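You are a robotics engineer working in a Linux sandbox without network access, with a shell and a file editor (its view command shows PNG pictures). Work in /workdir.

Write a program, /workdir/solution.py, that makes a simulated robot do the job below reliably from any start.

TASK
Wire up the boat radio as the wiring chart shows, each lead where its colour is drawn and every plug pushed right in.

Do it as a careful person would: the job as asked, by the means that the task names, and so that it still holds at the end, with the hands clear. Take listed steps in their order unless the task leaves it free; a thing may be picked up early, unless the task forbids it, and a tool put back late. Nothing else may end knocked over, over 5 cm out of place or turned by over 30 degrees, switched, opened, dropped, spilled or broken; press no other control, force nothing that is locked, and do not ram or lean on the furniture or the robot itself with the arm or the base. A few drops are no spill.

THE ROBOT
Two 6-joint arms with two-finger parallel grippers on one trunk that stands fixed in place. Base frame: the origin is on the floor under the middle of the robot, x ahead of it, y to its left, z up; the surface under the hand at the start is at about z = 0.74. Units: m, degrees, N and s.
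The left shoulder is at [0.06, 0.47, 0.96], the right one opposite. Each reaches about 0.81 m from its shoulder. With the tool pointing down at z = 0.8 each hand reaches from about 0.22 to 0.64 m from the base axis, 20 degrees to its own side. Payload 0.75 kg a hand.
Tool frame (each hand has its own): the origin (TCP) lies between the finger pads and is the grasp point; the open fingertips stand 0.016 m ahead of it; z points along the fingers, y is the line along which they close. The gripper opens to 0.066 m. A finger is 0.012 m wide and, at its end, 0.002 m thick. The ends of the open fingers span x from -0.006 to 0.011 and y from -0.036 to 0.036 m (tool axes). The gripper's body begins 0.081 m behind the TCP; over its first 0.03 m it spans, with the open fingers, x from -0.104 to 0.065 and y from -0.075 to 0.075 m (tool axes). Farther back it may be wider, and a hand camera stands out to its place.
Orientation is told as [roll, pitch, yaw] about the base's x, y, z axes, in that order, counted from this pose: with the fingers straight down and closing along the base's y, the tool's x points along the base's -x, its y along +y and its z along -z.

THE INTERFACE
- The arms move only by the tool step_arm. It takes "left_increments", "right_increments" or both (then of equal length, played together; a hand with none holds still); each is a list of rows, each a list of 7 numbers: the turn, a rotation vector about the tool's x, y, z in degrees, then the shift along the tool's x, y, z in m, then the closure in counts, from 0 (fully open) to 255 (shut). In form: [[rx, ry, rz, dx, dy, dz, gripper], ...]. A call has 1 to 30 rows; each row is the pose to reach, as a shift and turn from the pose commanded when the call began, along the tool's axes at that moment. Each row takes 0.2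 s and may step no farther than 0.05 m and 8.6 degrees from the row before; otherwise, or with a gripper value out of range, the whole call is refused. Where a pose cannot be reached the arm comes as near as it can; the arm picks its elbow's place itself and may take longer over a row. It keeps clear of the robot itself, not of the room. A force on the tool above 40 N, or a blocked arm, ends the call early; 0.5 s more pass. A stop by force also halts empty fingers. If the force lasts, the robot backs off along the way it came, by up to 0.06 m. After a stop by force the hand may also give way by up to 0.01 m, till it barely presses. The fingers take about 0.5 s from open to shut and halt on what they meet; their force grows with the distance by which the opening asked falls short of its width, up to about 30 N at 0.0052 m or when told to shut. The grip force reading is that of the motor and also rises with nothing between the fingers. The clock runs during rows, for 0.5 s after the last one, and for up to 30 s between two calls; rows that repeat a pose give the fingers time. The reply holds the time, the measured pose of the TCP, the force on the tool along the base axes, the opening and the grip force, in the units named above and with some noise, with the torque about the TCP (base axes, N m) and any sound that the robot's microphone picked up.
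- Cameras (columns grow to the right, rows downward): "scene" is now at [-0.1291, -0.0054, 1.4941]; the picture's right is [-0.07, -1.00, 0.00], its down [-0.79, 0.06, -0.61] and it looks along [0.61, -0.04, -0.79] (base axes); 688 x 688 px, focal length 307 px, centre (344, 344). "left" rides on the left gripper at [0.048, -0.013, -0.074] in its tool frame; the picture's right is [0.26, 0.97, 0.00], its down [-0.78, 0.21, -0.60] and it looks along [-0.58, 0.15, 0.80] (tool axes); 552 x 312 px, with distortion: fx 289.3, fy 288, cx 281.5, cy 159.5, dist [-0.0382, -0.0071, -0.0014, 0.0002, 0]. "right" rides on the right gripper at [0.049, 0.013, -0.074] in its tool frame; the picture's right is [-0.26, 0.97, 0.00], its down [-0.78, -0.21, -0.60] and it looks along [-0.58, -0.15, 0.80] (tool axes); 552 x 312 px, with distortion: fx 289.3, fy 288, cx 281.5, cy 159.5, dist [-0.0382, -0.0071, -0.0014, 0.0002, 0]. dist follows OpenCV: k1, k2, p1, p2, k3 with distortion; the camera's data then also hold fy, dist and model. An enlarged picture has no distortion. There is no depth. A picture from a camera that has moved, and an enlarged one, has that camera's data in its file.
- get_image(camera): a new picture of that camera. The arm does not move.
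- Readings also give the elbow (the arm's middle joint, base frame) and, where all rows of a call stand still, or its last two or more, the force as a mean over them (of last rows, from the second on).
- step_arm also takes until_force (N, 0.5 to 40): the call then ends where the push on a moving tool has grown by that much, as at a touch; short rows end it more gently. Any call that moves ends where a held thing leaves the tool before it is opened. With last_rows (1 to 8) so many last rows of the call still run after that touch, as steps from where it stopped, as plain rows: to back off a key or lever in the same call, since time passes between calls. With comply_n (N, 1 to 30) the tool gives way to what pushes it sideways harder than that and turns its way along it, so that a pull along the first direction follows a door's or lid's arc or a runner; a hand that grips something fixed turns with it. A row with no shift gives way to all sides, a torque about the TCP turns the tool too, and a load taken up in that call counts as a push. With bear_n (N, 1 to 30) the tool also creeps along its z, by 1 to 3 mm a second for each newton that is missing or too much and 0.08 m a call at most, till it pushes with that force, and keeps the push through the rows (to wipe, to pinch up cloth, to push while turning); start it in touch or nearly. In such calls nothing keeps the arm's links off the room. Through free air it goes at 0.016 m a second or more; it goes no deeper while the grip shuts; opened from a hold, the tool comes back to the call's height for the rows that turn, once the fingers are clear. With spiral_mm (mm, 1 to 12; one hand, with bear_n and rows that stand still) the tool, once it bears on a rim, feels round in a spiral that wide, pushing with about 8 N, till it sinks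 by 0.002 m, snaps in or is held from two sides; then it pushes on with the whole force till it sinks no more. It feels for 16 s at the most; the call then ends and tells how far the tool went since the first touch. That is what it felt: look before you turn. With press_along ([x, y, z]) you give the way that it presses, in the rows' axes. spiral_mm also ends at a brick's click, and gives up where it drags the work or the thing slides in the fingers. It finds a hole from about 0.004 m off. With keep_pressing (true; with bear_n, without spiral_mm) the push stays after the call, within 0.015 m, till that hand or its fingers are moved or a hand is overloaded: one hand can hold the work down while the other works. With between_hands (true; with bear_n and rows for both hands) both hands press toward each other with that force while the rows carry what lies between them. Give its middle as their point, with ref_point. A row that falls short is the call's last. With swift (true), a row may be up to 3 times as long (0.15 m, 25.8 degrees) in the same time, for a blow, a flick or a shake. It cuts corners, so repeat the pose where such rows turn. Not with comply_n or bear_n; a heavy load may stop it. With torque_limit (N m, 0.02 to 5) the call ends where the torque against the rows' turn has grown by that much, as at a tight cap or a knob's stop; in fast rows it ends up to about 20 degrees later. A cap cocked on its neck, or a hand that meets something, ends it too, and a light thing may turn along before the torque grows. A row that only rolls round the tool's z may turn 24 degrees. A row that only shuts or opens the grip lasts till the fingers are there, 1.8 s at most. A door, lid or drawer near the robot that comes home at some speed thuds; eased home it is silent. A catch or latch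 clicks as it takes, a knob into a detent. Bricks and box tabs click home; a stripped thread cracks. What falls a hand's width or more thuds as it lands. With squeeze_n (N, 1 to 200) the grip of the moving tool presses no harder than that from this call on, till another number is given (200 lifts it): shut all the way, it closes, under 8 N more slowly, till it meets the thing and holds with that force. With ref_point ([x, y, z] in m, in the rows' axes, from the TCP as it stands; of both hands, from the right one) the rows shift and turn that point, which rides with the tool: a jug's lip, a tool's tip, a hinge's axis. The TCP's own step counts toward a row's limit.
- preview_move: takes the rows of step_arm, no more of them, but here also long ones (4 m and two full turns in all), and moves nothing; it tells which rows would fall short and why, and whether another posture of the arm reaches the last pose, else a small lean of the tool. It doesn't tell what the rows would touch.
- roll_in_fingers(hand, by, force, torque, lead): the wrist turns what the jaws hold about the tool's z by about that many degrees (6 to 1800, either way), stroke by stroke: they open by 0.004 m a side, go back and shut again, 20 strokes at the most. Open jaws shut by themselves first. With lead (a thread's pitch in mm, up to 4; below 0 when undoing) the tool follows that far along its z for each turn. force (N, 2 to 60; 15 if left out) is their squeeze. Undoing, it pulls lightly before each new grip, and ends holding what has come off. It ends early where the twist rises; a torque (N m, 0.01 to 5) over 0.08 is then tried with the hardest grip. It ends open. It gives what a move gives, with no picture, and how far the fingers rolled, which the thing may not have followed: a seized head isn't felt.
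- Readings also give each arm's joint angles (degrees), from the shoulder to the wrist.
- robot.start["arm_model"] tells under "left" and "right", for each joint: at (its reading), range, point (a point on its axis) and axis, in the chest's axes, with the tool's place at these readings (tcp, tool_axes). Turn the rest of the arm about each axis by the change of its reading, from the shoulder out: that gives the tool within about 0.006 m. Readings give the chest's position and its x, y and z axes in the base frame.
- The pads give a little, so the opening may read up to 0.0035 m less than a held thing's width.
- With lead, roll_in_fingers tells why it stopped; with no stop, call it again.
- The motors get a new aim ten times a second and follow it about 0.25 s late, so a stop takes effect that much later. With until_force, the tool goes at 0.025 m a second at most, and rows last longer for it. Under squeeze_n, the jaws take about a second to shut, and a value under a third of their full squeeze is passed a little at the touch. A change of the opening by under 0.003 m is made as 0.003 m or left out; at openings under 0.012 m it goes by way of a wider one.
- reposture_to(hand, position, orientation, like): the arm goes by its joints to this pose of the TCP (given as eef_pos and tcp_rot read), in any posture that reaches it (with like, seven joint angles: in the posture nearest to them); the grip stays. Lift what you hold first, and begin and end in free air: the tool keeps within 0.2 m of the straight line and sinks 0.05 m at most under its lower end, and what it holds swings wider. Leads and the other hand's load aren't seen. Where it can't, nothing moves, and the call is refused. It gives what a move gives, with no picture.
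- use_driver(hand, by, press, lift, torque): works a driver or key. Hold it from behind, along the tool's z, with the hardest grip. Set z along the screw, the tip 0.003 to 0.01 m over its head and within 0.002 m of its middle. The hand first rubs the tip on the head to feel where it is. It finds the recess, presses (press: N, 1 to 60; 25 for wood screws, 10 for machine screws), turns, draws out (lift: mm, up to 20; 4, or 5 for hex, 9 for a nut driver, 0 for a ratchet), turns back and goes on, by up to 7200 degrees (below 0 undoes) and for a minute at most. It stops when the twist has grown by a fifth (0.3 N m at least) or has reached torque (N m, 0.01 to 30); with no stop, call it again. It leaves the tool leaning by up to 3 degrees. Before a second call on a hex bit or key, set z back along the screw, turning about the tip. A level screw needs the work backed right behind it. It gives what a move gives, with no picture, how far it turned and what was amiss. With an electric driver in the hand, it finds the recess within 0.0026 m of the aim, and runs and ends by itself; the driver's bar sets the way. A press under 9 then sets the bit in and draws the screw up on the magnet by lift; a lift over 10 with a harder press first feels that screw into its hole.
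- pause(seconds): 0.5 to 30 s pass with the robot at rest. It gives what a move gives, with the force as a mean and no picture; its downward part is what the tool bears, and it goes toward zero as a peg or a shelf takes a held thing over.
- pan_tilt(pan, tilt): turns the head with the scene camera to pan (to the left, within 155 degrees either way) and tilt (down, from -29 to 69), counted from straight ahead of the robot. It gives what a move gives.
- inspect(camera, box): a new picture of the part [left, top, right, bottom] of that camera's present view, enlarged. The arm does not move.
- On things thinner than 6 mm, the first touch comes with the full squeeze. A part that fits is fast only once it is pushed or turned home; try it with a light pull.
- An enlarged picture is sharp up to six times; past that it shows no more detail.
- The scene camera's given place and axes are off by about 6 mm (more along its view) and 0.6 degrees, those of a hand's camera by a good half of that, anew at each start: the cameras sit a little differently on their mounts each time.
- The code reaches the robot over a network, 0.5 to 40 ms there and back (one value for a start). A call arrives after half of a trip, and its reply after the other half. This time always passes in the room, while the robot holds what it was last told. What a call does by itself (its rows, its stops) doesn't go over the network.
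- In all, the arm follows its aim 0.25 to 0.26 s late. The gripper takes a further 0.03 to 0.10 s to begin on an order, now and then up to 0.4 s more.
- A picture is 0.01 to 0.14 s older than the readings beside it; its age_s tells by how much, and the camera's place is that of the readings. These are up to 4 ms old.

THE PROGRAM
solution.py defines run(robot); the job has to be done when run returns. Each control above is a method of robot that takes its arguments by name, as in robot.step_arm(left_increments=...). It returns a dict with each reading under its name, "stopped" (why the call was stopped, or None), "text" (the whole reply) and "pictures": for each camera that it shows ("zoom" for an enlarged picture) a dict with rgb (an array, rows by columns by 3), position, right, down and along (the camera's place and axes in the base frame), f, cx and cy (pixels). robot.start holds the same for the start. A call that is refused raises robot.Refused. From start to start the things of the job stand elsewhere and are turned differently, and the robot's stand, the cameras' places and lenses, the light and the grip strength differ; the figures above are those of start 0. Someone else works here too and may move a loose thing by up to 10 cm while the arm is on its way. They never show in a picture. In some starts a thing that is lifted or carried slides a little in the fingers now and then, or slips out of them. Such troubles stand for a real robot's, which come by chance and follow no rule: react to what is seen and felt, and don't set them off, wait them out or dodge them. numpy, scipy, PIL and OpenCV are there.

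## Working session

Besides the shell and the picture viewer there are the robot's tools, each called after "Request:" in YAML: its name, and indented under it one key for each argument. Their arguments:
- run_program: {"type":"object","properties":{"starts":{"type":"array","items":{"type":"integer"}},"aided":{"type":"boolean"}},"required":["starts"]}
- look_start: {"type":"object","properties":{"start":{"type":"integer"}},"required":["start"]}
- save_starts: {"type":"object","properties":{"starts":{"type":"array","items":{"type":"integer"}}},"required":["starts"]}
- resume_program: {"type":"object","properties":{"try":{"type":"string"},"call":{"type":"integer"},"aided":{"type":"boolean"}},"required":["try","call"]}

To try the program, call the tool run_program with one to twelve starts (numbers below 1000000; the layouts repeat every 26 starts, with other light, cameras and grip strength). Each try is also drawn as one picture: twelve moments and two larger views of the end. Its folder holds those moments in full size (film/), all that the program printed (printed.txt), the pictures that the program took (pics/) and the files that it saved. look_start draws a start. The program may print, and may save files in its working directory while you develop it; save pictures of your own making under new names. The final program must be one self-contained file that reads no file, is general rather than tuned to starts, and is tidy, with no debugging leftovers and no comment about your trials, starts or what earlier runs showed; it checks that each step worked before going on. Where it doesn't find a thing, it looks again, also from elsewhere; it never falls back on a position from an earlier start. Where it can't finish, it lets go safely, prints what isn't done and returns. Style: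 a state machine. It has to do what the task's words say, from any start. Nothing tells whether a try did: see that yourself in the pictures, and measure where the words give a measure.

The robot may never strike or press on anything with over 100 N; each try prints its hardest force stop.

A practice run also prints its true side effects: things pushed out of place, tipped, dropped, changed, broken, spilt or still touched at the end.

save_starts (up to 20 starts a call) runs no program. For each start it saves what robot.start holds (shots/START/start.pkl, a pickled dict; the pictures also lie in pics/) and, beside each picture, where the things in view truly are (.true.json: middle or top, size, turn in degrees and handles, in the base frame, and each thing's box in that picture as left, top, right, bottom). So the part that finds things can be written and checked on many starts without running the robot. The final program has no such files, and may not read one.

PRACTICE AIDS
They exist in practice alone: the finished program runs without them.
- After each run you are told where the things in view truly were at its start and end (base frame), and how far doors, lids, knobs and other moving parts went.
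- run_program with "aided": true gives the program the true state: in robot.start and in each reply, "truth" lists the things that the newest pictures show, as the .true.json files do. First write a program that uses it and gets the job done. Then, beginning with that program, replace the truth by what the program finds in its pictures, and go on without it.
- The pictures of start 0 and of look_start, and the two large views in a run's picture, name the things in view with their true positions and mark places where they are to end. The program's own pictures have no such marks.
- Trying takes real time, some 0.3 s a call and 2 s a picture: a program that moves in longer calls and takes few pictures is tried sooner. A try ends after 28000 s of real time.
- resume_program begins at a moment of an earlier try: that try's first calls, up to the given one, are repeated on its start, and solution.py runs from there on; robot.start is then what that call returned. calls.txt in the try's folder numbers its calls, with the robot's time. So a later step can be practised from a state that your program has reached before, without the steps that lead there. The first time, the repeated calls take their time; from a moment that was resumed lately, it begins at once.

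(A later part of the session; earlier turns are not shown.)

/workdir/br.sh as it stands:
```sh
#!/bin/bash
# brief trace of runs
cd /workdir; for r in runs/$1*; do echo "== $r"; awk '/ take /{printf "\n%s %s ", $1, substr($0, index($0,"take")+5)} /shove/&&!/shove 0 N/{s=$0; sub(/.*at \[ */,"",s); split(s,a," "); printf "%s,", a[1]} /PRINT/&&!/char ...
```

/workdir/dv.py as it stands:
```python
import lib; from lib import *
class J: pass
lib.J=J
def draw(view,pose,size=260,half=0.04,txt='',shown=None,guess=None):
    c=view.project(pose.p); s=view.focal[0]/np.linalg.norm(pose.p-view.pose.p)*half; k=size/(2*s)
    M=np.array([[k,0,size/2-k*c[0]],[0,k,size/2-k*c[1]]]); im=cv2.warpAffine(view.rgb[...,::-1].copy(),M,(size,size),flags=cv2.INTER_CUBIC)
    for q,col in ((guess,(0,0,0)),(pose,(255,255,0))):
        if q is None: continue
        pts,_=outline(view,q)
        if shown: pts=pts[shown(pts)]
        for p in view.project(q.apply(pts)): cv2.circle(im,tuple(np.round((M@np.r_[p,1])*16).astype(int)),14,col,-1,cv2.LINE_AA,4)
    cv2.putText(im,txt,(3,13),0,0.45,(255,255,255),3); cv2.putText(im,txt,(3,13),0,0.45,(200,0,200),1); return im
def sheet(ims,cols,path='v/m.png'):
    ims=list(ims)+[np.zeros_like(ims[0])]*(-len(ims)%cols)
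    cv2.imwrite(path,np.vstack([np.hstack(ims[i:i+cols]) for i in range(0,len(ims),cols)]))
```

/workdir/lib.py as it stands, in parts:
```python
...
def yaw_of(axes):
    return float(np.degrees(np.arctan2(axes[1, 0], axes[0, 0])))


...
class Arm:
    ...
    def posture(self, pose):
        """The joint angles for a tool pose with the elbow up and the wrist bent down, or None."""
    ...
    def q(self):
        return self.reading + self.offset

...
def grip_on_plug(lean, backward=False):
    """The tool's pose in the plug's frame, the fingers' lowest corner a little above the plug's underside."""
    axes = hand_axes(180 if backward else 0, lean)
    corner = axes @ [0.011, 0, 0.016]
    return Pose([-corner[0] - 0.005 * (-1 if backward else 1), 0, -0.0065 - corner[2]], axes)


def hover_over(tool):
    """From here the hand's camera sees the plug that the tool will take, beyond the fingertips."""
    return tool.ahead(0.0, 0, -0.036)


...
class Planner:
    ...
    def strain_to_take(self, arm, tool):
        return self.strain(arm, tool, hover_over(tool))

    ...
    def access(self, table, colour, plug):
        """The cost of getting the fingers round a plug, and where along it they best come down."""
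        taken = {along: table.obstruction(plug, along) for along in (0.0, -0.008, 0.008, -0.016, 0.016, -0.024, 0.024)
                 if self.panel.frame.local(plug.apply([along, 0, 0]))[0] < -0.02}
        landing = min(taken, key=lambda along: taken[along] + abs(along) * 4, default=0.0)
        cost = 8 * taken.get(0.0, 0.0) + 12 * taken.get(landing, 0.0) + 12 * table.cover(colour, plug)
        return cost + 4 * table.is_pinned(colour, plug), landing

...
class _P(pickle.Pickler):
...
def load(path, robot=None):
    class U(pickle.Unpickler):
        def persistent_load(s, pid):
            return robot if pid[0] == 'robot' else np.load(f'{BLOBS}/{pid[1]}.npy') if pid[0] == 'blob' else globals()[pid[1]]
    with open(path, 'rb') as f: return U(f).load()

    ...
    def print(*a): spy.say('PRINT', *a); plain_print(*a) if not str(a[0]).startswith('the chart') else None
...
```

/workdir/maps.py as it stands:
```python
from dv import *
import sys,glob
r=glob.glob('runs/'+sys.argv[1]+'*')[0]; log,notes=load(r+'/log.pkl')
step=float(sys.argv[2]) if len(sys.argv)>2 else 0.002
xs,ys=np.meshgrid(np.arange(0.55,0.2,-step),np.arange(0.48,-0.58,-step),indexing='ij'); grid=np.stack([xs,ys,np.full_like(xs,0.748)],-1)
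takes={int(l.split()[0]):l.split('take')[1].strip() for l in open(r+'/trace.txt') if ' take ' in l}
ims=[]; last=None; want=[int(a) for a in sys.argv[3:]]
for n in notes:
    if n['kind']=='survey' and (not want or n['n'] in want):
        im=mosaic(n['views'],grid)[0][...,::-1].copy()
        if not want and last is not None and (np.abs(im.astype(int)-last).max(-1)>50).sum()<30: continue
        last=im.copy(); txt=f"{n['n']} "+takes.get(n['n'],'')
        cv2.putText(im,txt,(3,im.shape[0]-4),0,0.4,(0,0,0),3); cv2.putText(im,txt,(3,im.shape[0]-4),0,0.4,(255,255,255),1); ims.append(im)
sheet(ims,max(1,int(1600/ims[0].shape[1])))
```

Request:
run_program:
  starts: [5,10,11,12,13,14]
  aided: true

```text
start 5: the program ran to its end; ended at 842 s after 520 calls; force stops 0; side effects: none; picture: runs/027_start5/film.png
truly, at the start (base frame, m): yellow radio lead middle [0.314, 0.057, 0.743]; yellow radio plug middle [0.417, 0.117, 0.748], turned -84.0 degrees; yellow radio plug middle [0.43, 0.022, 0.748], turned -83.0 degrees; red radio lead middle [0.254, 0.143, 0.744]; red radio plug middle [0.375, 0.158, 0.748], turned -106.0 degrees; red radio plug middle [0.343, 0.066, 0.748], turned -105.0 degrees; green radio lead middle [0.345, 0.351, 0.743]; green radio plug middle [0.465, 0.348, 0.748], turned -116.0 degrees; green radio plug middle [0.423, 0.261, 0.748], turned -115.0 degrees; white radio lead middle [0.277, -0.418, 0.743]; white radio plug middle [0.338, -0.315, 0.748], turned -54.0 degrees; white radio plug middle [0.395, -0.393, 0.748], turned -54.0 degrees; blue radio lead middle [0.357, -0.327, 0.743]; blue radio plug middle [0.418, -0.224, 0.748], turned -54.0 degrees; blue radio plug middle [0.474, -0.302, 0.748], turned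 -54.0 degrees
truly, at the end (base frame, m): yellow radio lead middle [0.404, 0.25, 0.776]; yellow radio plug middle [0.505, 0.19, 0.78], turned -90.0 degrees; yellow radio plug middle [0.505, 0.295, 0.78], turned -81.0 degrees; red radio lead middle [0.398, 0.078, 0.76]; red radio plug middle [0.505, 0.12, 0.78], turned -90.0 degrees; red radio plug middle [0.505, 0.028, 0.78], turned -90.0 degrees; green radio lead middle [0.417, -0.137, 0.769]; green radio plug middle [0.505, -0.024, 0.78], turned 90.0 degrees; green radio plug middle [0.505, -0.225, 0.78], turned -77.0 degrees; white radio lead middle [0.413, -0.197, 0.775]; white radio plug middle [0.505, -0.076, 0.78], turned -90.0 degrees; white radio plug middle [0.505, -0.325, 0.78], turned -90.0 degrees; blue radio lead middle [0.427, -0.274, 0.772]; blue radio plug middle [0.505, -0.128, 0.78], turned -90.0 degrees; blue radio plug middle [0.505, -0.42, 0.78], turned -90.0 degrees
done: all ten plugs are right in

start 10: the program ran to its end; ended at 679 s after 423 calls; force stops 0; side effects: none; picture: runs/027_start10/film.png
truly, at the start (base frame, m): yellow radio lead middle [0.313, -0.06, 0.743]; yellow radio plug middle [0.416, 0.001, 0.748], turned -83.0 degrees; yellow radio plug middle [0.427, -0.094, 0.748], turned -83.0 degrees; red radio lead middle [0.34, 0.141, 0.743]; red radio plug middle [0.458, 0.147, 0.748], turned -108.0 degrees; red radio plug middle [0.428, 0.058, 0.748], turned -111.0 degrees; green radio lead middle [0.355, 0.251, 0.744]; green radio plug middle [0.428, 0.343, 0.748], turned -59.0 degrees; green radio plug middle [0.476, 0.261, 0.748], turned -65.0 degrees; white radio lead middle [0.319, -0.396, 0.743]; white radio plug middle [0.422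, -0.335, 0.748], turned -83.0 degrees; white radio plug middle [0.434, -0.43, 0.748], turned -83.0 degrees; blue radio lead middle [0.353, -0.274, 0.743]; blue radio plug middle [0.423, -0.177, 0.748], turned -59.0 degrees; blue radio plug middle [0.472, -0.26, 0.748], turned -59.0 degrees
truly, at the end (base frame, m): yellow radio lead middle [0.406, 0.24, 0.774]; yellow radio plug middle [0.505, 0.19, 0.78], turned -90.0 degrees; yellow radio plug middle [0.505, 0.295, 0.78], turned -78.0 degrees; red radio lead middle [0.398, 0.074, 0.772]; red radio plug middle [0.505, 0.028, 0.78], turned 90.0 degrees; red radio plug middle [0.505, 0.12, 0.78], turned -90.0 degrees; green radio lead middle [0.405, -0.129, 0.771]; green radio plug middle [0.505, -0.024, 0.78], turned 90.0 degrees; green radio plug middle [0.505, -0.225, 0.78], turned -90.0 degrees; white radio lead middle [0.319, -0.396, 0.743]; white radio plug middle [0.422, -0.335, 0.748], turned -83.0 degrees; white radio plug middle [0.434, -0.43, 0.748], turned -83.0 degrees; blue radio lead middle [0.432, -0.272, 0.771]; blue radio plug middle [0.505, -0.42, 0.78], turned -90.0 degrees; blue radio plug middle [0.505, -0.128, 0.78], turned 90.0 degrees
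not done: white in socket 6, white in socket 9

start 11: the program ran to its end; ended at 875 s after 549 calls; force stops 0; side effects: none; picture: runs/027_start11/film.png
truly, at the start (base frame, m): yellow radio lead middle [0.301, -0.098, 0.743]; yellow radio plug middle [0.389, -0.018, 0.748], turned -71.0 degrees; yellow radio plug middle [0.42, -0.109, 0.748], turned -71.0 degrees; red radio lead middle [0.309, 0.079, 0.743]; red radio plug middle [0.411, 0.142, 0.748], turned -82.0 degrees; red radio plug middle [0.424, 0.047, 0.748], turned -82.0 degrees; green radio lead middle [0.295, 0.319, 0.743]; green radio plug middle [0.414, 0.33, 0.748], turned -108.0 degrees; green radio plug middle [0.384, 0.239, 0.748], turned -108.0 degrees; white radio lead middle [0.285, -0.402, 0.743]; white radio plug middle [0.354, -0.304, 0.748], turned -59.0 degrees; white radio plug middle [0.404, -0.386, 0.748], turned -59.0 degrees; blue radio lead middle [0.308, -0.237, 0.743]; blue radio plug middle [0.399, -0.159, 0.748], turned -73.0 degrees; blue radio plug middle [0.427, -0.251, 0.748], turned -73.0 degrees
truly, at the end (base frame, m): yellow radio lead middle [0.398, 0.243, 0.771]; yellow radio plug middle [0.505, 0.19, 0.78], turned -90.0 degrees; yellow radio plug middle [0.505, 0.295, 0.78], turned 90.0 degrees; red radio lead middle [0.397, 0.074, 0.76]; red radio plug middle [0.505, 0.12, 0.78], turned -90.0 degrees; red radio plug middle [0.505, 0.028, 0.78], turned -90.0 degrees; green radio lead middle [0.407, -0.132, 0.771]; green radio plug middle [0.505, -0.225, 0.78], turned 90.0 degrees; green radio plug middle [0.505, -0.024, 0.78], turned -90.0 degrees; white radio lead middle [0.416, -0.201, 0.759]; white radio plug middle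 [0.505, -0.076, 0.78], turned -90.0 degrees; white radio plug middle [0.505, -0.325, 0.78], turned -90.0 degrees; blue radio lead middle [0.429, -0.274, 0.763]; blue radio plug middle [0.505, -0.128, 0.78], turned -90.0 degrees; blue radio plug middle [0.505, -0.42, 0.78], turned -90.0 degrees
done: all ten plugs are right in

start 12: the program ran to its end; ended at 914 s after 568 calls; force stops 0; side effects: none; picture: runs/027_start12/film.png
truly, at the start (base frame, m): yellow radio lead middle [0.306, 0.0, 0.744]; yellow radio plug middle [0.423, 0.021, 0.748], turned -104.0 degrees; yellow radio plug middle [0.404, -0.07, 0.748], turned -102.0 degrees; red radio lead middle [0.295, 0.046, 0.744]; red radio plug middle [0.356, 0.15, 0.748], turned -51.0 degrees; red radio plug middle [0.408, 0.077, 0.748], turned -53.0 degrees; green radio lead middle [0.288, 0.312, 0.743]; green radio plug middle [0.403, 0.347, 0.748], turned -97.0 degrees; green radio plug middle [0.391, 0.251, 0.748], turned -97.0 degrees; white radio lead middle [0.292, -0.275, 0.744]; white radio plug middle [0.393, -0.211, 0.748], turned -83.0 degrees; white radio plug middle [0.408, -0.306, 0.748], turned -81.0 degrees; blue radio lead middle [0.344, -0.186, 0.743]; blue radio plug middle [0.448, -0.126, 0.748], turned -83.0 degrees; blue radio plug middle [0.459, -0.221, 0.748], turned -84.0 degrees
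truly, at the end (base frame, m): yellow radio lead middle [0.398, 0.242, 0.76]; yellow radio plug middle [0.505, 0.295, 0.78], turned -90.0 degrees; yellow radio plug middle [0.505, 0.19, 0.78], turned -90.0 degrees; red radio lead middle [0.397, 0.075, 0.764]; red radio plug middle [0.505, 0.028, 0.78], turned 90.0 degrees; red radio plug middle [0.505, 0.12, 0.78], turned 90.0 degrees; green radio lead middle [0.406, -0.132, 0.778]; green radio plug middle [0.505, -0.225, 0.78], turned 90.0 degrees; green radio plug middle [0.505, -0.024, 0.78], turned -90.0 degrees; white radio lead middle [0.415, -0.205, 0.768]; white radio plug middle [0.505, -0.325, 0.78], turned 90.0 degrees; white radio plug middle [0.505, -0.076, 0.78], turned -90.0 degrees; blue radio lead middle [0.43, -0.276, 0.783]; blue radio plug middle [0.505, -0.42, 0.78], turned 90.0 degrees; blue radio plug middle [0.505, -0.128, 0.78], turned -90.0 degrees
done: all ten plugs are right in

start 13: the program ran to its end; ended at 991 s after 597 calls; force stops 0; side effects: none; picture: runs/027_start13/film.png
truly, at the start (base frame, m): yellow radio lead middle [0.321, -0.044, 0.744]; yellow radio plug middle [0.422, 0.021, 0.748], turned -81.0 degrees; yellow radio plug middle [0.437, -0.074, 0.748], turned -81.0 degrees; red radio lead middle [0.361, 0.111, 0.743]; red radio plug middle [0.467, 0.167, 0.748], turned -86.0 degrees; red radio plug middle [0.474, 0.071, 0.748], turned -86.0 degrees; green radio lead middle [0.297, 0.249, 0.743]; green radio plug middle [0.365, 0.348, 0.748], turned -58.0 degrees; green radio plug middle [0.416, 0.266, 0.748], turned -58.0 degrees; white radio lead middle [0.282, -0.4, 0.743]; white radio plug middle [0.352, -0.302, 0.748],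 turned -59.0 degrees; white radio plug middle [0.401, -0.384, 0.748], turned -59.0 degrees; blue radio lead middle [0.343, -0.121, 0.744]; blue radio plug middle [0.462, -0.128, 0.748], turned -117.0 degrees; blue radio plug middle [0.419, -0.213, 0.748], turned -117.0 degrees
truly, at the end (base frame, m): yellow radio lead middle [0.412, 0.248, 0.762]; yellow radio plug middle [0.505, 0.19, 0.78], turned -90.0 degrees; yellow radio plug middle [0.505, 0.295, 0.78], turned -18.0 degrees; red radio lead middle [0.397, 0.074, 0.76]; red radio plug middle [0.505, 0.12, 0.78], turned -90.0 degrees; red radio plug middle [0.505, 0.028, 0.78], turned -90.0 degrees; green radio lead middle [0.408, -0.125, 0.767]; green radio plug middle [0.505, -0.024, 0.78], turned 90.0 degrees; green radio plug middle [0.505, -0.225, 0.78], turned -90.0 degrees; white radio lead middle [0.415, -0.2, 0.76]; white radio plug middle [0.505, -0.076, 0.78], turned -90.0 degrees; white radio plug middle [0.505, -0.325, 0.78], turned -90.0 degrees; blue radio lead middle [0.432, -0.273, 0.765]; blue radio plug middle [0.505, -0.128, 0.78], turned 90.0 degrees; blue radio plug middle [0.505, -0.42, 0.78], turned -90.0 degrees
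done: all ten plugs are right in

start 14: the program crashed; ended at 58 s after 46 calls; force stops 0; side effects: none; picture: runs/027_start14/film.png
truly, at the start (base frame, m): yellow radio lead middle [0.296, -0.067, 0.743]; yellow radio plug middle [0.383, 0.015, 0.748], turned -70.0 degrees; yellow radio plug middle [0.416, -0.075, 0.748], turned -70.0 degrees; red radio lead middle [0.341, -0.001, 0.744]; red radio plug middle [0.435, 0.072, 0.748], turned -75.0 degrees; red radio plug middle [0.459, -0.021, 0.748], turned -75.0 degrees; green radio lead middle [0.372, 0.332, 0.743]; green radio plug middle [0.492, 0.331, 0.748], turned -114.0 degrees; green radio plug middle [0.452, 0.243, 0.748], turned -114.0 degrees; white radio lead middle [0.396, -0.487, 0.743]; white radio plug middle [0.476, -0.398, 0.748], turned -65.0 degrees; white radio plug middle [0.516, -0.485, 0.748], turned -65.0 degrees; blue radio lead middle [0.297, -0.209, 0.743]; blue radio plug middle [0.384, -0.126, 0.748], turned -70.0 degrees; blue radio plug middle [0.417, -0.216, 0.748], turned -70.0 degrees
truly, at the end (base frame, m): yellow radio lead middle [0.296, -0.067, 0.743]; yellow radio plug middle [0.383, 0.015, 0.748], turned -70.0 degrees; yellow radio plug middle [0.416, -0.075, 0.748], turned -70.0 degrees; red radio lead middle [0.341, -0.001, 0.744]; red radio plug middle [0.435, 0.072, 0.748], turned -75.0 degrees; red radio plug middle [0.459, -0.021, 0.748], turned -75.0 degrees; green radio lead middle [0.372, 0.332, 0.743]; green radio plug middle [0.492, 0.331, 0.748], turned -114.0 degrees; green radio plug middle [0.452, 0.243, 0.748], turned -114.0 degrees; white radio lead middle [0.396, -0.487, 0.743]; white radio plug middle [0.476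, -0.398, 0.748], turned -65.0 degrees; white radio plug middle [0.516, -0.485, 0.748], turned -65.0 degrees; blue radio lead middle [0.297, -0.209, 0.743]; blue radio plug middle [0.384, -0.126, 0.748], turned -70.0 degrees; blue radio plug middle [0.417, -0.216, 0.748], turned -70.0 degrees
Traceback (most recent call last):
  File "solution.py", line 1860, in run
    def run(robot): dev_run(robot, stop_after=32)
                    ~~~~~~~^^^^^^^^^^^^^^^^^^^^^^
  File "solution.py", line 1857, in dev_run
    try: script(job, spy) if script else job.run()
                                         ~~~~~~~^^
  File "solution.py", line 1349, in run
    state = self.step(state)
  File "solution.py", line 1844, in step
    try: nxt = state()
               ~~~~~^^
  File "solution.py", line 1561, in look_closer
    self.table.add_plugs(Table([arm.look([40, 0, 512, 220])], self.panel, self.wiring, {}))
                         ~~~~~^^^^^^^^^^^^^^^^^^^^^^^^^^^^^^^^^^^^^^^^^^^^^^^^^^^^^^^^^^^^
  File "solution.py", line 849, in __init__
    self.loose += [(colour, plug) for plug in self.find_plugs(colour)[:self.unseen()[colour]]]
                                              ~~~~~~~~~~~~~~~^^^^^^^^
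  File "solution.py", line 902, in find_plugs
    plug, share = fit_plug(self.best_view(guess.p), colour, guess, [0.002, 0.002, 0.0005, 2, 2, 6], 0.003)
                  ~~~~~~~~^^^^^^^^^^^^^^^^^^^^^^^^^^^^^^^^^^^^^^^^^^^^^^^^^^^^^^^^^^^^^^^^^^^^^^^^^^^^^^^^
  File "solution.py", line 1814, in fit
    job = spy.job; ts = spy.plugs(job.move.colour)
                                  ^^^^^^^^^^^^^^^
AttributeError: 'NoneType' object has no attribute 'colour'
```

```bash
cd /workdir; ./br.sh 027 | sed 's/ T: [^!]*\(!!\|$\)/ \1/' | cut -c1-170; tail -4 runs/027_start10/trace.txt | cut -c1-200; python3 maps.py 027_start14 0.001
```

```text
== runs/027_start10

44 6.9 green [0.427 0.341] yaw30 left lean20 -> [0.43 0.42] yaw55 tail[0.33 0.15] 
68 0.5 yellow [ 0.414 -0.001] yaw7 left lean30 -> S1 tail[0.33 0.42] 5.7,8.9,11.9,16.6,9.3,9.6,
112 1.0 yellow [0.301 0.383] yaw92 left lean25 -> S0 7.9,9.7,11.2,15.,9.7,10.3,12.7,15.3, 
150 3.3 blue [ 0.419 -0.179] yaw29 right lean25 -> S9 tail[ 0.43 -0.1 ] 4.4,6.9,9.6,12.6,15.6,9.5,10., 
194 1.2 blue [ 0.446 -0.168] yaw41 right lean25 -> S6 5.8,10.3,11.2,13.,9.9,10.3, 
233 6.4 green [0.429 0.423] yaw45 left lean20 -> [ 0.33 -0.03] yaw-55 tail[0.29 0.3 ] 
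256 0.9 red [0.426 0.056] yaw-24 left lean30 -> S2 tail[ 0.31 -0.1 ] 4.7,7.9,9.3,11.6,13.5,9.4,9.7, 
300 0.0 red [ 0.308 -0.087] yaw-74 left lean30 -> S3 5.4,10.3,10.7,9.8,9.8, 
340 0.5 green [ 0.326 -0.027] yaw-63 right lean25 -> S4 tail[ 0.36 -0.28] 5.7,9.6,11.,11.5,9.6,10., 
386 4.0 green [ 0.432 -0.257] yaw-45 right lean30 -> S7 7.7,12.1,13.2,10.2,10.5, !!not done: white in socket 6, white in socket 9
 gaps 0:-0.2 1:1.2 2:0.2 3:0.3 4:0.4 6:0.0 7:0.5 9:-1.0 loose ww cpu 1.1
 y0(12,0) y0 r0 r0(180,0) g0(180,0) b0(180,0) g0 b0
== runs/027_start11

44 7.0 green [0.387 0.234] yaw-17 left lean10 -> [0.43 0.42] yaw55 tail[0.29 0.17] 
66 1.5 yellow [ 0.391 -0.022] yaw18 left lean30 -> S1 tail[0.35 0.42] 7.9,10.7,11.6,15.1,9.2,10.5,12.5,14.1,
112 0.6 yellow [0.315 0.382] yaw71 left lean25 -> S0 8.3,10.8,12.5,15.8,9.4,10.6,13.2, 
150 0.7 red [0.414 0.138] yaw8 left lean30 -> S2 tail[ 0.33 -0.08] 6.5,11.4,11.8,9.4,9.6, 
192 0.0 red [ 0.377 -0.102] yaw-60 left lean30 -> S3 6.4,10.6,11.3,11.6,9.8,9.9, 
232 4.5 white [ 0.404 -0.391] yaw31 right lean10 -> [ 0.33 -0.35] yaw-55 tail[ 0.33 -0.03] 
256 1.3 blue [ 0.4 -0.163] yaw15 right lean25 -> S6 tail[ 0.41 -0.4 ] 5.9,10.,11.3,13.,9.6,9.9, 
301 1.0 blue [ 0.426 -0.403] yaw-61 right lean30 -> S9 5.8,9.9,11.3,14.1,9.8,10.6,13.1, 
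339 0.8 white [ 0.331 -0.354] yaw-52 right lean25 -> S8 tail[ 0.41 -0.05] 5.4,9.5,10.9,13.6,9.7,10.6,12.5,15., 
380 0.2 white [ 0.413 -0.053] yaw66 right lean25 -> S5 7.7,12.1,12.4,9.4,9.4, 
415 6.2 green [0.416 0.401] yaw41 left lean20 -> [ 0.33 -0.1 ] yaw-55 tail[0.33 0.17] 
438 0.7 green [ 0.335 -0.104] yaw-44 right lean30 -> S4 tail[ 0.33 -0.28] 6.1,10.7,11.6,11.8,9.5,9.7, 
483 0.6 green [ 0.328 -0.272] yaw-75 right lean30 -> S7 6.5,10.4,12.1,14.7,9.7,10.6,12.7,15.5, 
524 -0.0 green [ 0.506 -0.029] yaw-0 right lean30 -> S4 RESEAT 10.6,10.8,9.7,9.9, !!done: all ten plugs are right in
 gaps 0:-0.3 1:1.1 2:0.1 3:0.4 4:-0.5 5:-0.5 6:-0.3 7:-0.0 8:-0.7 9:-0.4 loose cpu 1.2
 y0(180,0) y0 r0 r0 g0 w0 b0 g0(180,0) w0 b0
== runs/027_start12

44 6.1 green [0.403 0.347] yaw-5 left lean10 -> [0.43 0.42] yaw55 tail[0.29 0.17] 
69 8.0 green [0.324 0.218] yaw-48 left lean10 -> [0.39 0.42] yaw55 tail[0.29 0.17] 
92 1.2 yellow [0.42 0.02] yaw-15 left lean25 -> S0 tail[ 0.39 -0.03] 7.9,10.5,13.5,10.2,12.5,16.4,
134 0.6 yellow [0.393 0.004] yaw-69 left lean30 land0.008 -> S1 5.7,9.4,13.1,9.9,11.3,13.8,
173 0.9 red [0.42 0.119] yaw62 left lean30 -> S2 tail[ 0.33 -0.05] 9.4,10.9,14.3,10.,12.7,16.7, 
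218 0.2 red [ 0.347 -0.037] yaw-59 left lean30 -> S3 6.7,11.8,13.3,9.7,10.1, 
253 4.1 blue [ 0.455 -0.222] yaw6 right lean20 -> [ 0.42 -0.4 ] yaw-55 tail[ 0.29 -0.15] 
278 0.4 white [ 0.408 -0.304] yaw-35 right lean30 -> S5 tail[ 0.39 -0.33] 1.9,2.,2.3,2.5,5.8,8.9,12.6,16.,9.8,10.5,12.2,13.9, 
343 0.2 white [ 0.405 -0.273] yaw-41 right lean30 -> S8 6.5,11.5,13.8,10.2,12.,16.7, 
382 8.1 green [0.392 0.423] yaw57 left lean20 -> [ 0.33 -0.03] yaw-55 tail[0.29 0.3 ] 
407 0.7 green [ 0.328 -0.025] yaw-52 right lean30 -> S4 tail[ 0.33 -0.28] 7.4,9.9,11.2,13.,9.6,10.4,11.9,12.5, 
451 0.7 green [ 0.312 -0.229] yaw-77 right lean30 -> S7 5.9,9.9,11.3,15.1,9.7,10.8,14.3, 
488 3.2 blue [ 0.428 -0.402] yaw-9 right lean30 -> S6 tail[ 0.4 -0.4] 6.6,11.4,14.2,9.7,11.3,14.6, 
533 1.1 blue [ 0.383 -0.362] yaw-57 right lean30 -> S9 6.,10.7,13.1,10.2,12.8, !!done: all ten plugs are right in
 gaps 0:1.1 1:1.0 2:-0.0 3:0.2 4:0.2 5:-0.5 6:-0.2 7:-0.6 8:-0.6 9:-0.3 loose cpu 1.1
 y0 y0 r0(180,0) r0(180,0) g0 w0 b0 g0(180,0) w0(180,0) b0(180,0)
== runs/027_start13

44 7.4 green [0.363 0.352] yaw33 left lean20 -> [0.43 0.38] yaw55 tail[0.35 0.1 ] 
67 0.4 yellow [0.424 0.027] yaw10 left lean30 -> S1 tail[0.35 0.43] 9.7,12.2,15.7,9.8,11.6,16.5,
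109 2.2 yellow [0.414 0.285] yaw11 left lean25 land-0.024 -> S0 5.1,8.7,12.6,19.2,10.6,12.4,18., 
148 6.2 green [0.428 0.377] yaw37 left lean20 -> [0.33 0. ] yaw-55 tail[0.33 0.33] 
172 8.0 green [0.299 0.022] yaw-153 left lean20 -> [0.35 0. ] yaw-55 tail[0.33 0.33] 
198 0.7 green [0.349 0.005] yaw-37 right lean30 -> S4 tail[ 0.44 -0.27] 6.4,10.8,11.8,12.,9.6,9.8, 
242 0.0 green [ 0.417 -0.192] yaw-19 right lean30 -> S7 5.6,9.4,11.4,14.5,9.4,10.2,13.2, 
280 3.8 white [ 0.41 -0.379] yaw31 right lean10 -> [ 0.44 -0.49] yaw-55 tail[ 0.34 -0.22] 
303 5.3 white [ 0.374 -0.314] yaw37 right lean10 -> [ 0.44 -0.49] yaw-55 tail[ 0.34 -0.22] 
326 0.2 white [ 0.44 -0.495] yaw-55 right lean30 -> S5 tail[ 0.42 -0.34] 4.9,7.5,10.4,10.8,9.4,9.5, 
371 0.2 white [ 0.412 -0.295] yaw-55 right lean30 -> S8 5.7,10.1,11.9,15.8,9.9,11.8,15., 
408 5.0 blue [0.335 0.219] yaw-145 left lean20 -> [ 0.33 -0.02] yaw-55 tail[0.31 0.3 ] 
431 1.2 blue [ 0.333 -0.018] yaw-53 right lean25 -> S6 tail[ 0.42 -0.39] 6.2,10.4,11.3,13.9,9.2,9.7, 
476 1.2 blue [ 0.424 -0.34 ] yaw-68 right lean30 -> S9 6.6,10.8,12.4,15.6,9.7,11.,14.3, 
514 0.5 red [0.466 0.141] yaw34 left lean30 -> S3 tail[0.43 0.36] 5.5,10.1,11.5,12.3,13.2,9.4,9.7, 
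559 5.0 red [0.441 0.319] yaw56 left lean30 land0.008 -> S2 9.3,10.5,11.8,15.7,9.7,10.5,14.1, !!done: all ten plugs are right in
 gaps 0:-0.2 1:1.0 2:-0.5 3:-0.1 4:-0.1 5:-0.5 6:-0.3 7:-0.5 8:-0.7 9:-0.3 loose cpu 1.1
 y0(72,1) y0 r0 r0 g0(180,0) w0 b0(180,0) g0 w0 b0
== runs/027_start14
 AttributeError: 'NoneType' object has no attribute 'colour' AttributeError: 'NoneType' object has no attribute 'colour'
 gaps loose yyrrggwbb cpu 1.0
 
== runs/027_start5

44 4.6 blue [ 0.421 -0.224] yaw35 right lean20 -> [ 0.41 -0.48] yaw-55 tail[ 0.31 -0.2 ] 
67 5.4 green [0.463 0.348] yaw-23 left lean20 -> [ 0.37 -0.05] yaw-55 tail[0.37 0.25] 
90 1.0 green [ 0.375 -0.048] yaw-49 right lean30 -> S4 tail[ 0.37 -0.18] 5.9,10.,11.3,11.5,9.8,9.9, 
134 0.8 green [ 0.333 -0.139] yaw-85 right lean30 -> S7 7.1,11.1,12.3,14.7,10.1,11.2,13.3, 
172 0.3 yellow [0.419 0.116] yaw17 left lean30 -> S1 tail[0.35 0.42] 8.8,10.5,13.5,9.5,10.7,14.3, 
215 0.8 yellow [0.314 0.389] yaw88 left lean25 -> S0 5.6,10.,12.1,16.3,9.9,11.1,15.1, 
251 0.5 red [0.441 0.103] yaw38 left lean30 -> S3 tail[0.41 0.35] 6.1,11.3,12.1,12.6,9.4,9.7, 
295 1.1 red [0.405 0.234] yaw68 left lean30 land-0.024 -> S2 7.4,11.2,13.3,9.4,11.4,14.4, 
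331 0.2 white [ 0.447 -0.276] yaw-20 right lean30 -> S5 tail[ 0.41 -0.35] 6.7,11.,12.2,13.6,9.7,9.9, 
374 0.4 white [ 0.418 -0.327] yaw-60 right lean30 -> S8 5.9,7.9,10.6,14.9,9.7,11.7,15., 
409 1.0 blue [ 0.414 -0.469] yaw-48 right lean30 -> S6 tail[ 0.41 -0.4 ] 5.7,10.6,11.2,12.2,14.1,9.7,9.9, 
455 1.0 blue [ 0.41 -0.381] yaw-60 right lean30 -> S9 5.6,7.7,10.7,14.4,9.6,11.3,14.2, 
493 -0.1 yellow [0.503 0.296] yaw0 left lean25 -> S0 RESEAT 10.5,12.2,15.1,10.3,11.4,14.7, !!done: all ten plugs are right in
 gaps 0:0.9 1:1.4 2:0.4 3:0.5 4:0.3 5:-0.3 6:-0.0 7:0.4 8:-0.1 9:-0.5 loose cpu 1.2
 y0(9,0) y0 r0 r0 g0(180,0) w0 b0 g0(13,0) w0 b0
 423  679.0   true y0(12,0) y0 r0 r0(180,0) g0(180,0) b0(180,0) g0 b0
 423  679.0 choose 
 423  679.0 report 
 423  679.0 PRINT not done: white in socket 6, white in socket 9
```

View /workdir/v/m.png

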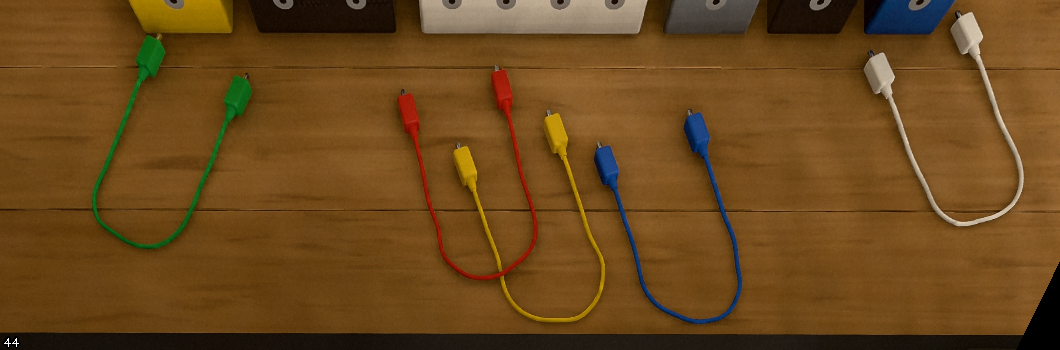

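```bash
cd /workdir; sed -n '/^ 278 .*take/,/^ 325/p' runs/027_start12/trace.txt | cut -c1-150 | head -32; cat > t23.py <<'EOF'
from ev import *
job=load('runs/027_start10/ck_423.pkl'); P=job.planner; T=job.table; arm=job.arms['right']
for c,plug in T.loose:
    print(c,plug.p,yaw_of(plug.R),P.access(T,c,plug))
    for lean,b in ((40,0),(30,0),(20,0),(10,0),(0,0),(-10,0),(0,1),(10,1),(25,1)):
        t=plug@grip_on_plug(lean,b); print(lean,b,P.strain_to_take(arm,t),[None if (q:=arm.posture(x)) is None else q.round(0) for x in (t,hover_over(t))])
EOF
python3 t23.py;  python3 maps.py 027_start13 0.002 44 67 109 148 172 198 242 280 303 326 408 514
```

```text
 278  438.5 take 0.4 white [ 0.408 -0.304] yaw-35 right lean30 land0.0 -> S5 tail[ 0.39 -0.33]
 281  444.5   fit share 0.97 moved [0.3 0.6 0.2] [0.5 0.2 0.2] w 29.9 vs truth [-4.2 -1.2  0.2] -0.0 -0.2
 286  449.8   fit share 0.96 moved [-0.   0.   0.1] [0.  0.5 0.2] w 15.0 vs truth [-4.1 -0.7  0.4] -1.1 -0.3
 286  449.8 draw_out 
 286  449.8 hoist 
 291  463.5 line_up 
 293  466.1   fit share 0.84 moved [ 0.5 -0.2 -0.2] [-0.2  0.  -0.3] w 15.0 vs truth [-1.8 -1.3  0.4] -0.4 -0.6
 293  466.1   fit share 0.91 moved [ 0.5 -0.2 -0.3] [-0.3  0.5 -0.6] w 15.0 vs truth [-1.8 -1.3  0.3] -0.7 -1.0
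 293  466.1   fit share 0.84 moved [ 0.6 -0.3 -0.3] [-0.3  0.3 -0.5] w 15.0 vs truth [-1.8 -1.4  0.3] -0.6 -0.8
 296  469.3   fit share 0.85 moved [ 0.1 -0.1 -0. ] [-0.1 -0.8 -0.2] w 15.0 vs truth [-1.8 -1.4 -0.5] -0.7 -0.0
 296  469.3   fit share 0.85 moved [ 0.1 -0.1 -0. ] [-0.2 -0.7 -0.2] w 15.0 vs truth [-1.8 -1.4 -0.5] -0.7 -0.1
 296  469.3   fit share 0.85 moved [ 0.1 -0.1 -0. ] [-0.1 -0.9 -0.2] w 15.0 vs truth [-1.7 -1.4 -0.5] -0.7 0.1
 296  469.3   locate 2 shift [-0.5 -0.  -0.3]
 296  469.3 enter 
 299  474.4   shove 0 N at [ 1.7  0.4 -0.4] F [-7. -8.  2.] w 15.0
 300  476.3   shove 10 N at [ 1.9  3.5 -4.8] F [-5.  8. -1.] w 15.0
 303  481.5   shove 0 N at [1.6 0.8 1.5] F [-8. -8.  2.] w 15.0
 304  483.4   shove 10 N at [ 2.   3.9 -0.3] F [-6.  6. -1.] w 15.0
 308  489.8   shove 0 N at [1.8 0.5 0.7] F [-6. -7.  2.] w 15.0
 309  491.7   shove 10 N at [ 2.3  4.5 -0.6] F [-6.  7. -1.] w 15.0
 313  498.0   shove 0 N at [ 1.7  0.5 -0.6] F [-7. -8.  2.] w 15.0
 314  499.9   shove 10 N at [ 2.5  1.8 -0.6] F [-6.  7. -2.] w 15.0
 320  508.9   shove 0 N at [ 2.   0.8 -0.7] F [-6. -7.  2.] w 15.0
 321  510.9   shove 10 N at [5.8 1.4 1.5] F [-3.  9. -3.] w 15.0
 321  510.9 push_home 
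 322  513.4   shove 16 N at [8.9 1.  0.9] F [-5. 11. -4.] w 15.0
 323  515.9   shove 22 N at [12.6  0.9  2.3] F [-12.  10.  -3.] w 15.0
 324  518.5   shove 23 N at [16.   0.9  1.3] F [-11.  11.  -4.] w 15.0
 332  530.5   shove 16 N at [ 9.8 -0.1 -0. ] F [-8.  9. -4.] w 15.0
 333  533.0   shove 22 N at [10.5 -0.5 -0.2] F [-15.   8.  -3.] w 15.0
 334  535.6   shove 23 N at [12.2 -0.4 -0.9] F [-14.   9.  -3.] w 15.0
 335  538.1   shove 23 N at [13.9 -0.4 -1. ] F [-12.  11.  -4.] w 15.0
white [ 0.4171 -0.3366  0.748 ] 6.379077304472131 (np.float64(1.3869313076860246), -0.016)
40 0 inf [array([  28.,   25.,  141., -150.,   28.,  169.]), array([  30.,   17.,  146., -143.,   26.,  165.])]
30 0 inf [array([  26.,   23.,  135., -126.,   12.,  144.]), array([  27.,   15.,  139., -104.,   10.,  122.])]
20 0 inf [array([ 24.,  23., 128., -32.,  11.,  48.]), array([ 24.,  16., 131., -23.,  15.,  39.])]
10 0 inf [array([ 22.,  26., 121.,  -6.,  24.,  21.]), array([ 22.,  19., 122.,  -5.,  30.,  20.])]
0 0 inf [array([ 20.,  30., 112.,   0.,  39.,  14.]), array([ 20.,  24., 111.,   0.,  44.,  14.])]
-10 0 inf [array([ 19.,  35., 103.,   3.,  53.,  11.]), array([ 19.,  31., 101.,   3.,  58.,  11.])]
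0 1 1.5366256809303607 [array([  21.,   28.,  115.,   -0.,   37., -166.]), array([  21.,   23.,  114.,   -0.,   43., -166.])]
10 1 1.7005106862724078 [array([  19.,   33.,  106.,    3.,   51., -169.]), array([  19.,   29.,  104.,    3.,   57., -169.])]
25 1 inf [array([  18.,   42.,   91.,    5.,   72., -171.]), array([  18.,   40.,   86.,    5.,   78., -171.])]
white [ 0.4282 -0.4319  0.748 ] 5.8761037326506464 (np.float64(0.11904761904761904), 0.0)
40 0 inf [None, None]
30 0 inf [None, None]
20 0 inf [array([  6.,  22., 131.,  -0.,   7.,   0.]), array([  6.,  14., 134.,  -0.,  12.,  -0.])]
10 0 inf [array([  6.,  24., 123.,  -0.,  22.,  -0.]), array([  6.,  18., 124.,  -0.,  28.,  -0.])]
0 0 inf [array([  6.,  28., 114.,  -0.,  37.,  -0.]), array([  6.,  23., 114.,   0.,  43.,  -0.])]
-10 0 inf [array([  6.,  34., 105.,   0.,  51.,  -0.]), array([  6.,  30., 103.,   0.,  57.,  -0.])]
0 1 inf [None, None]
10 1 inf [None, None]
25 1 inf [None, None]
```

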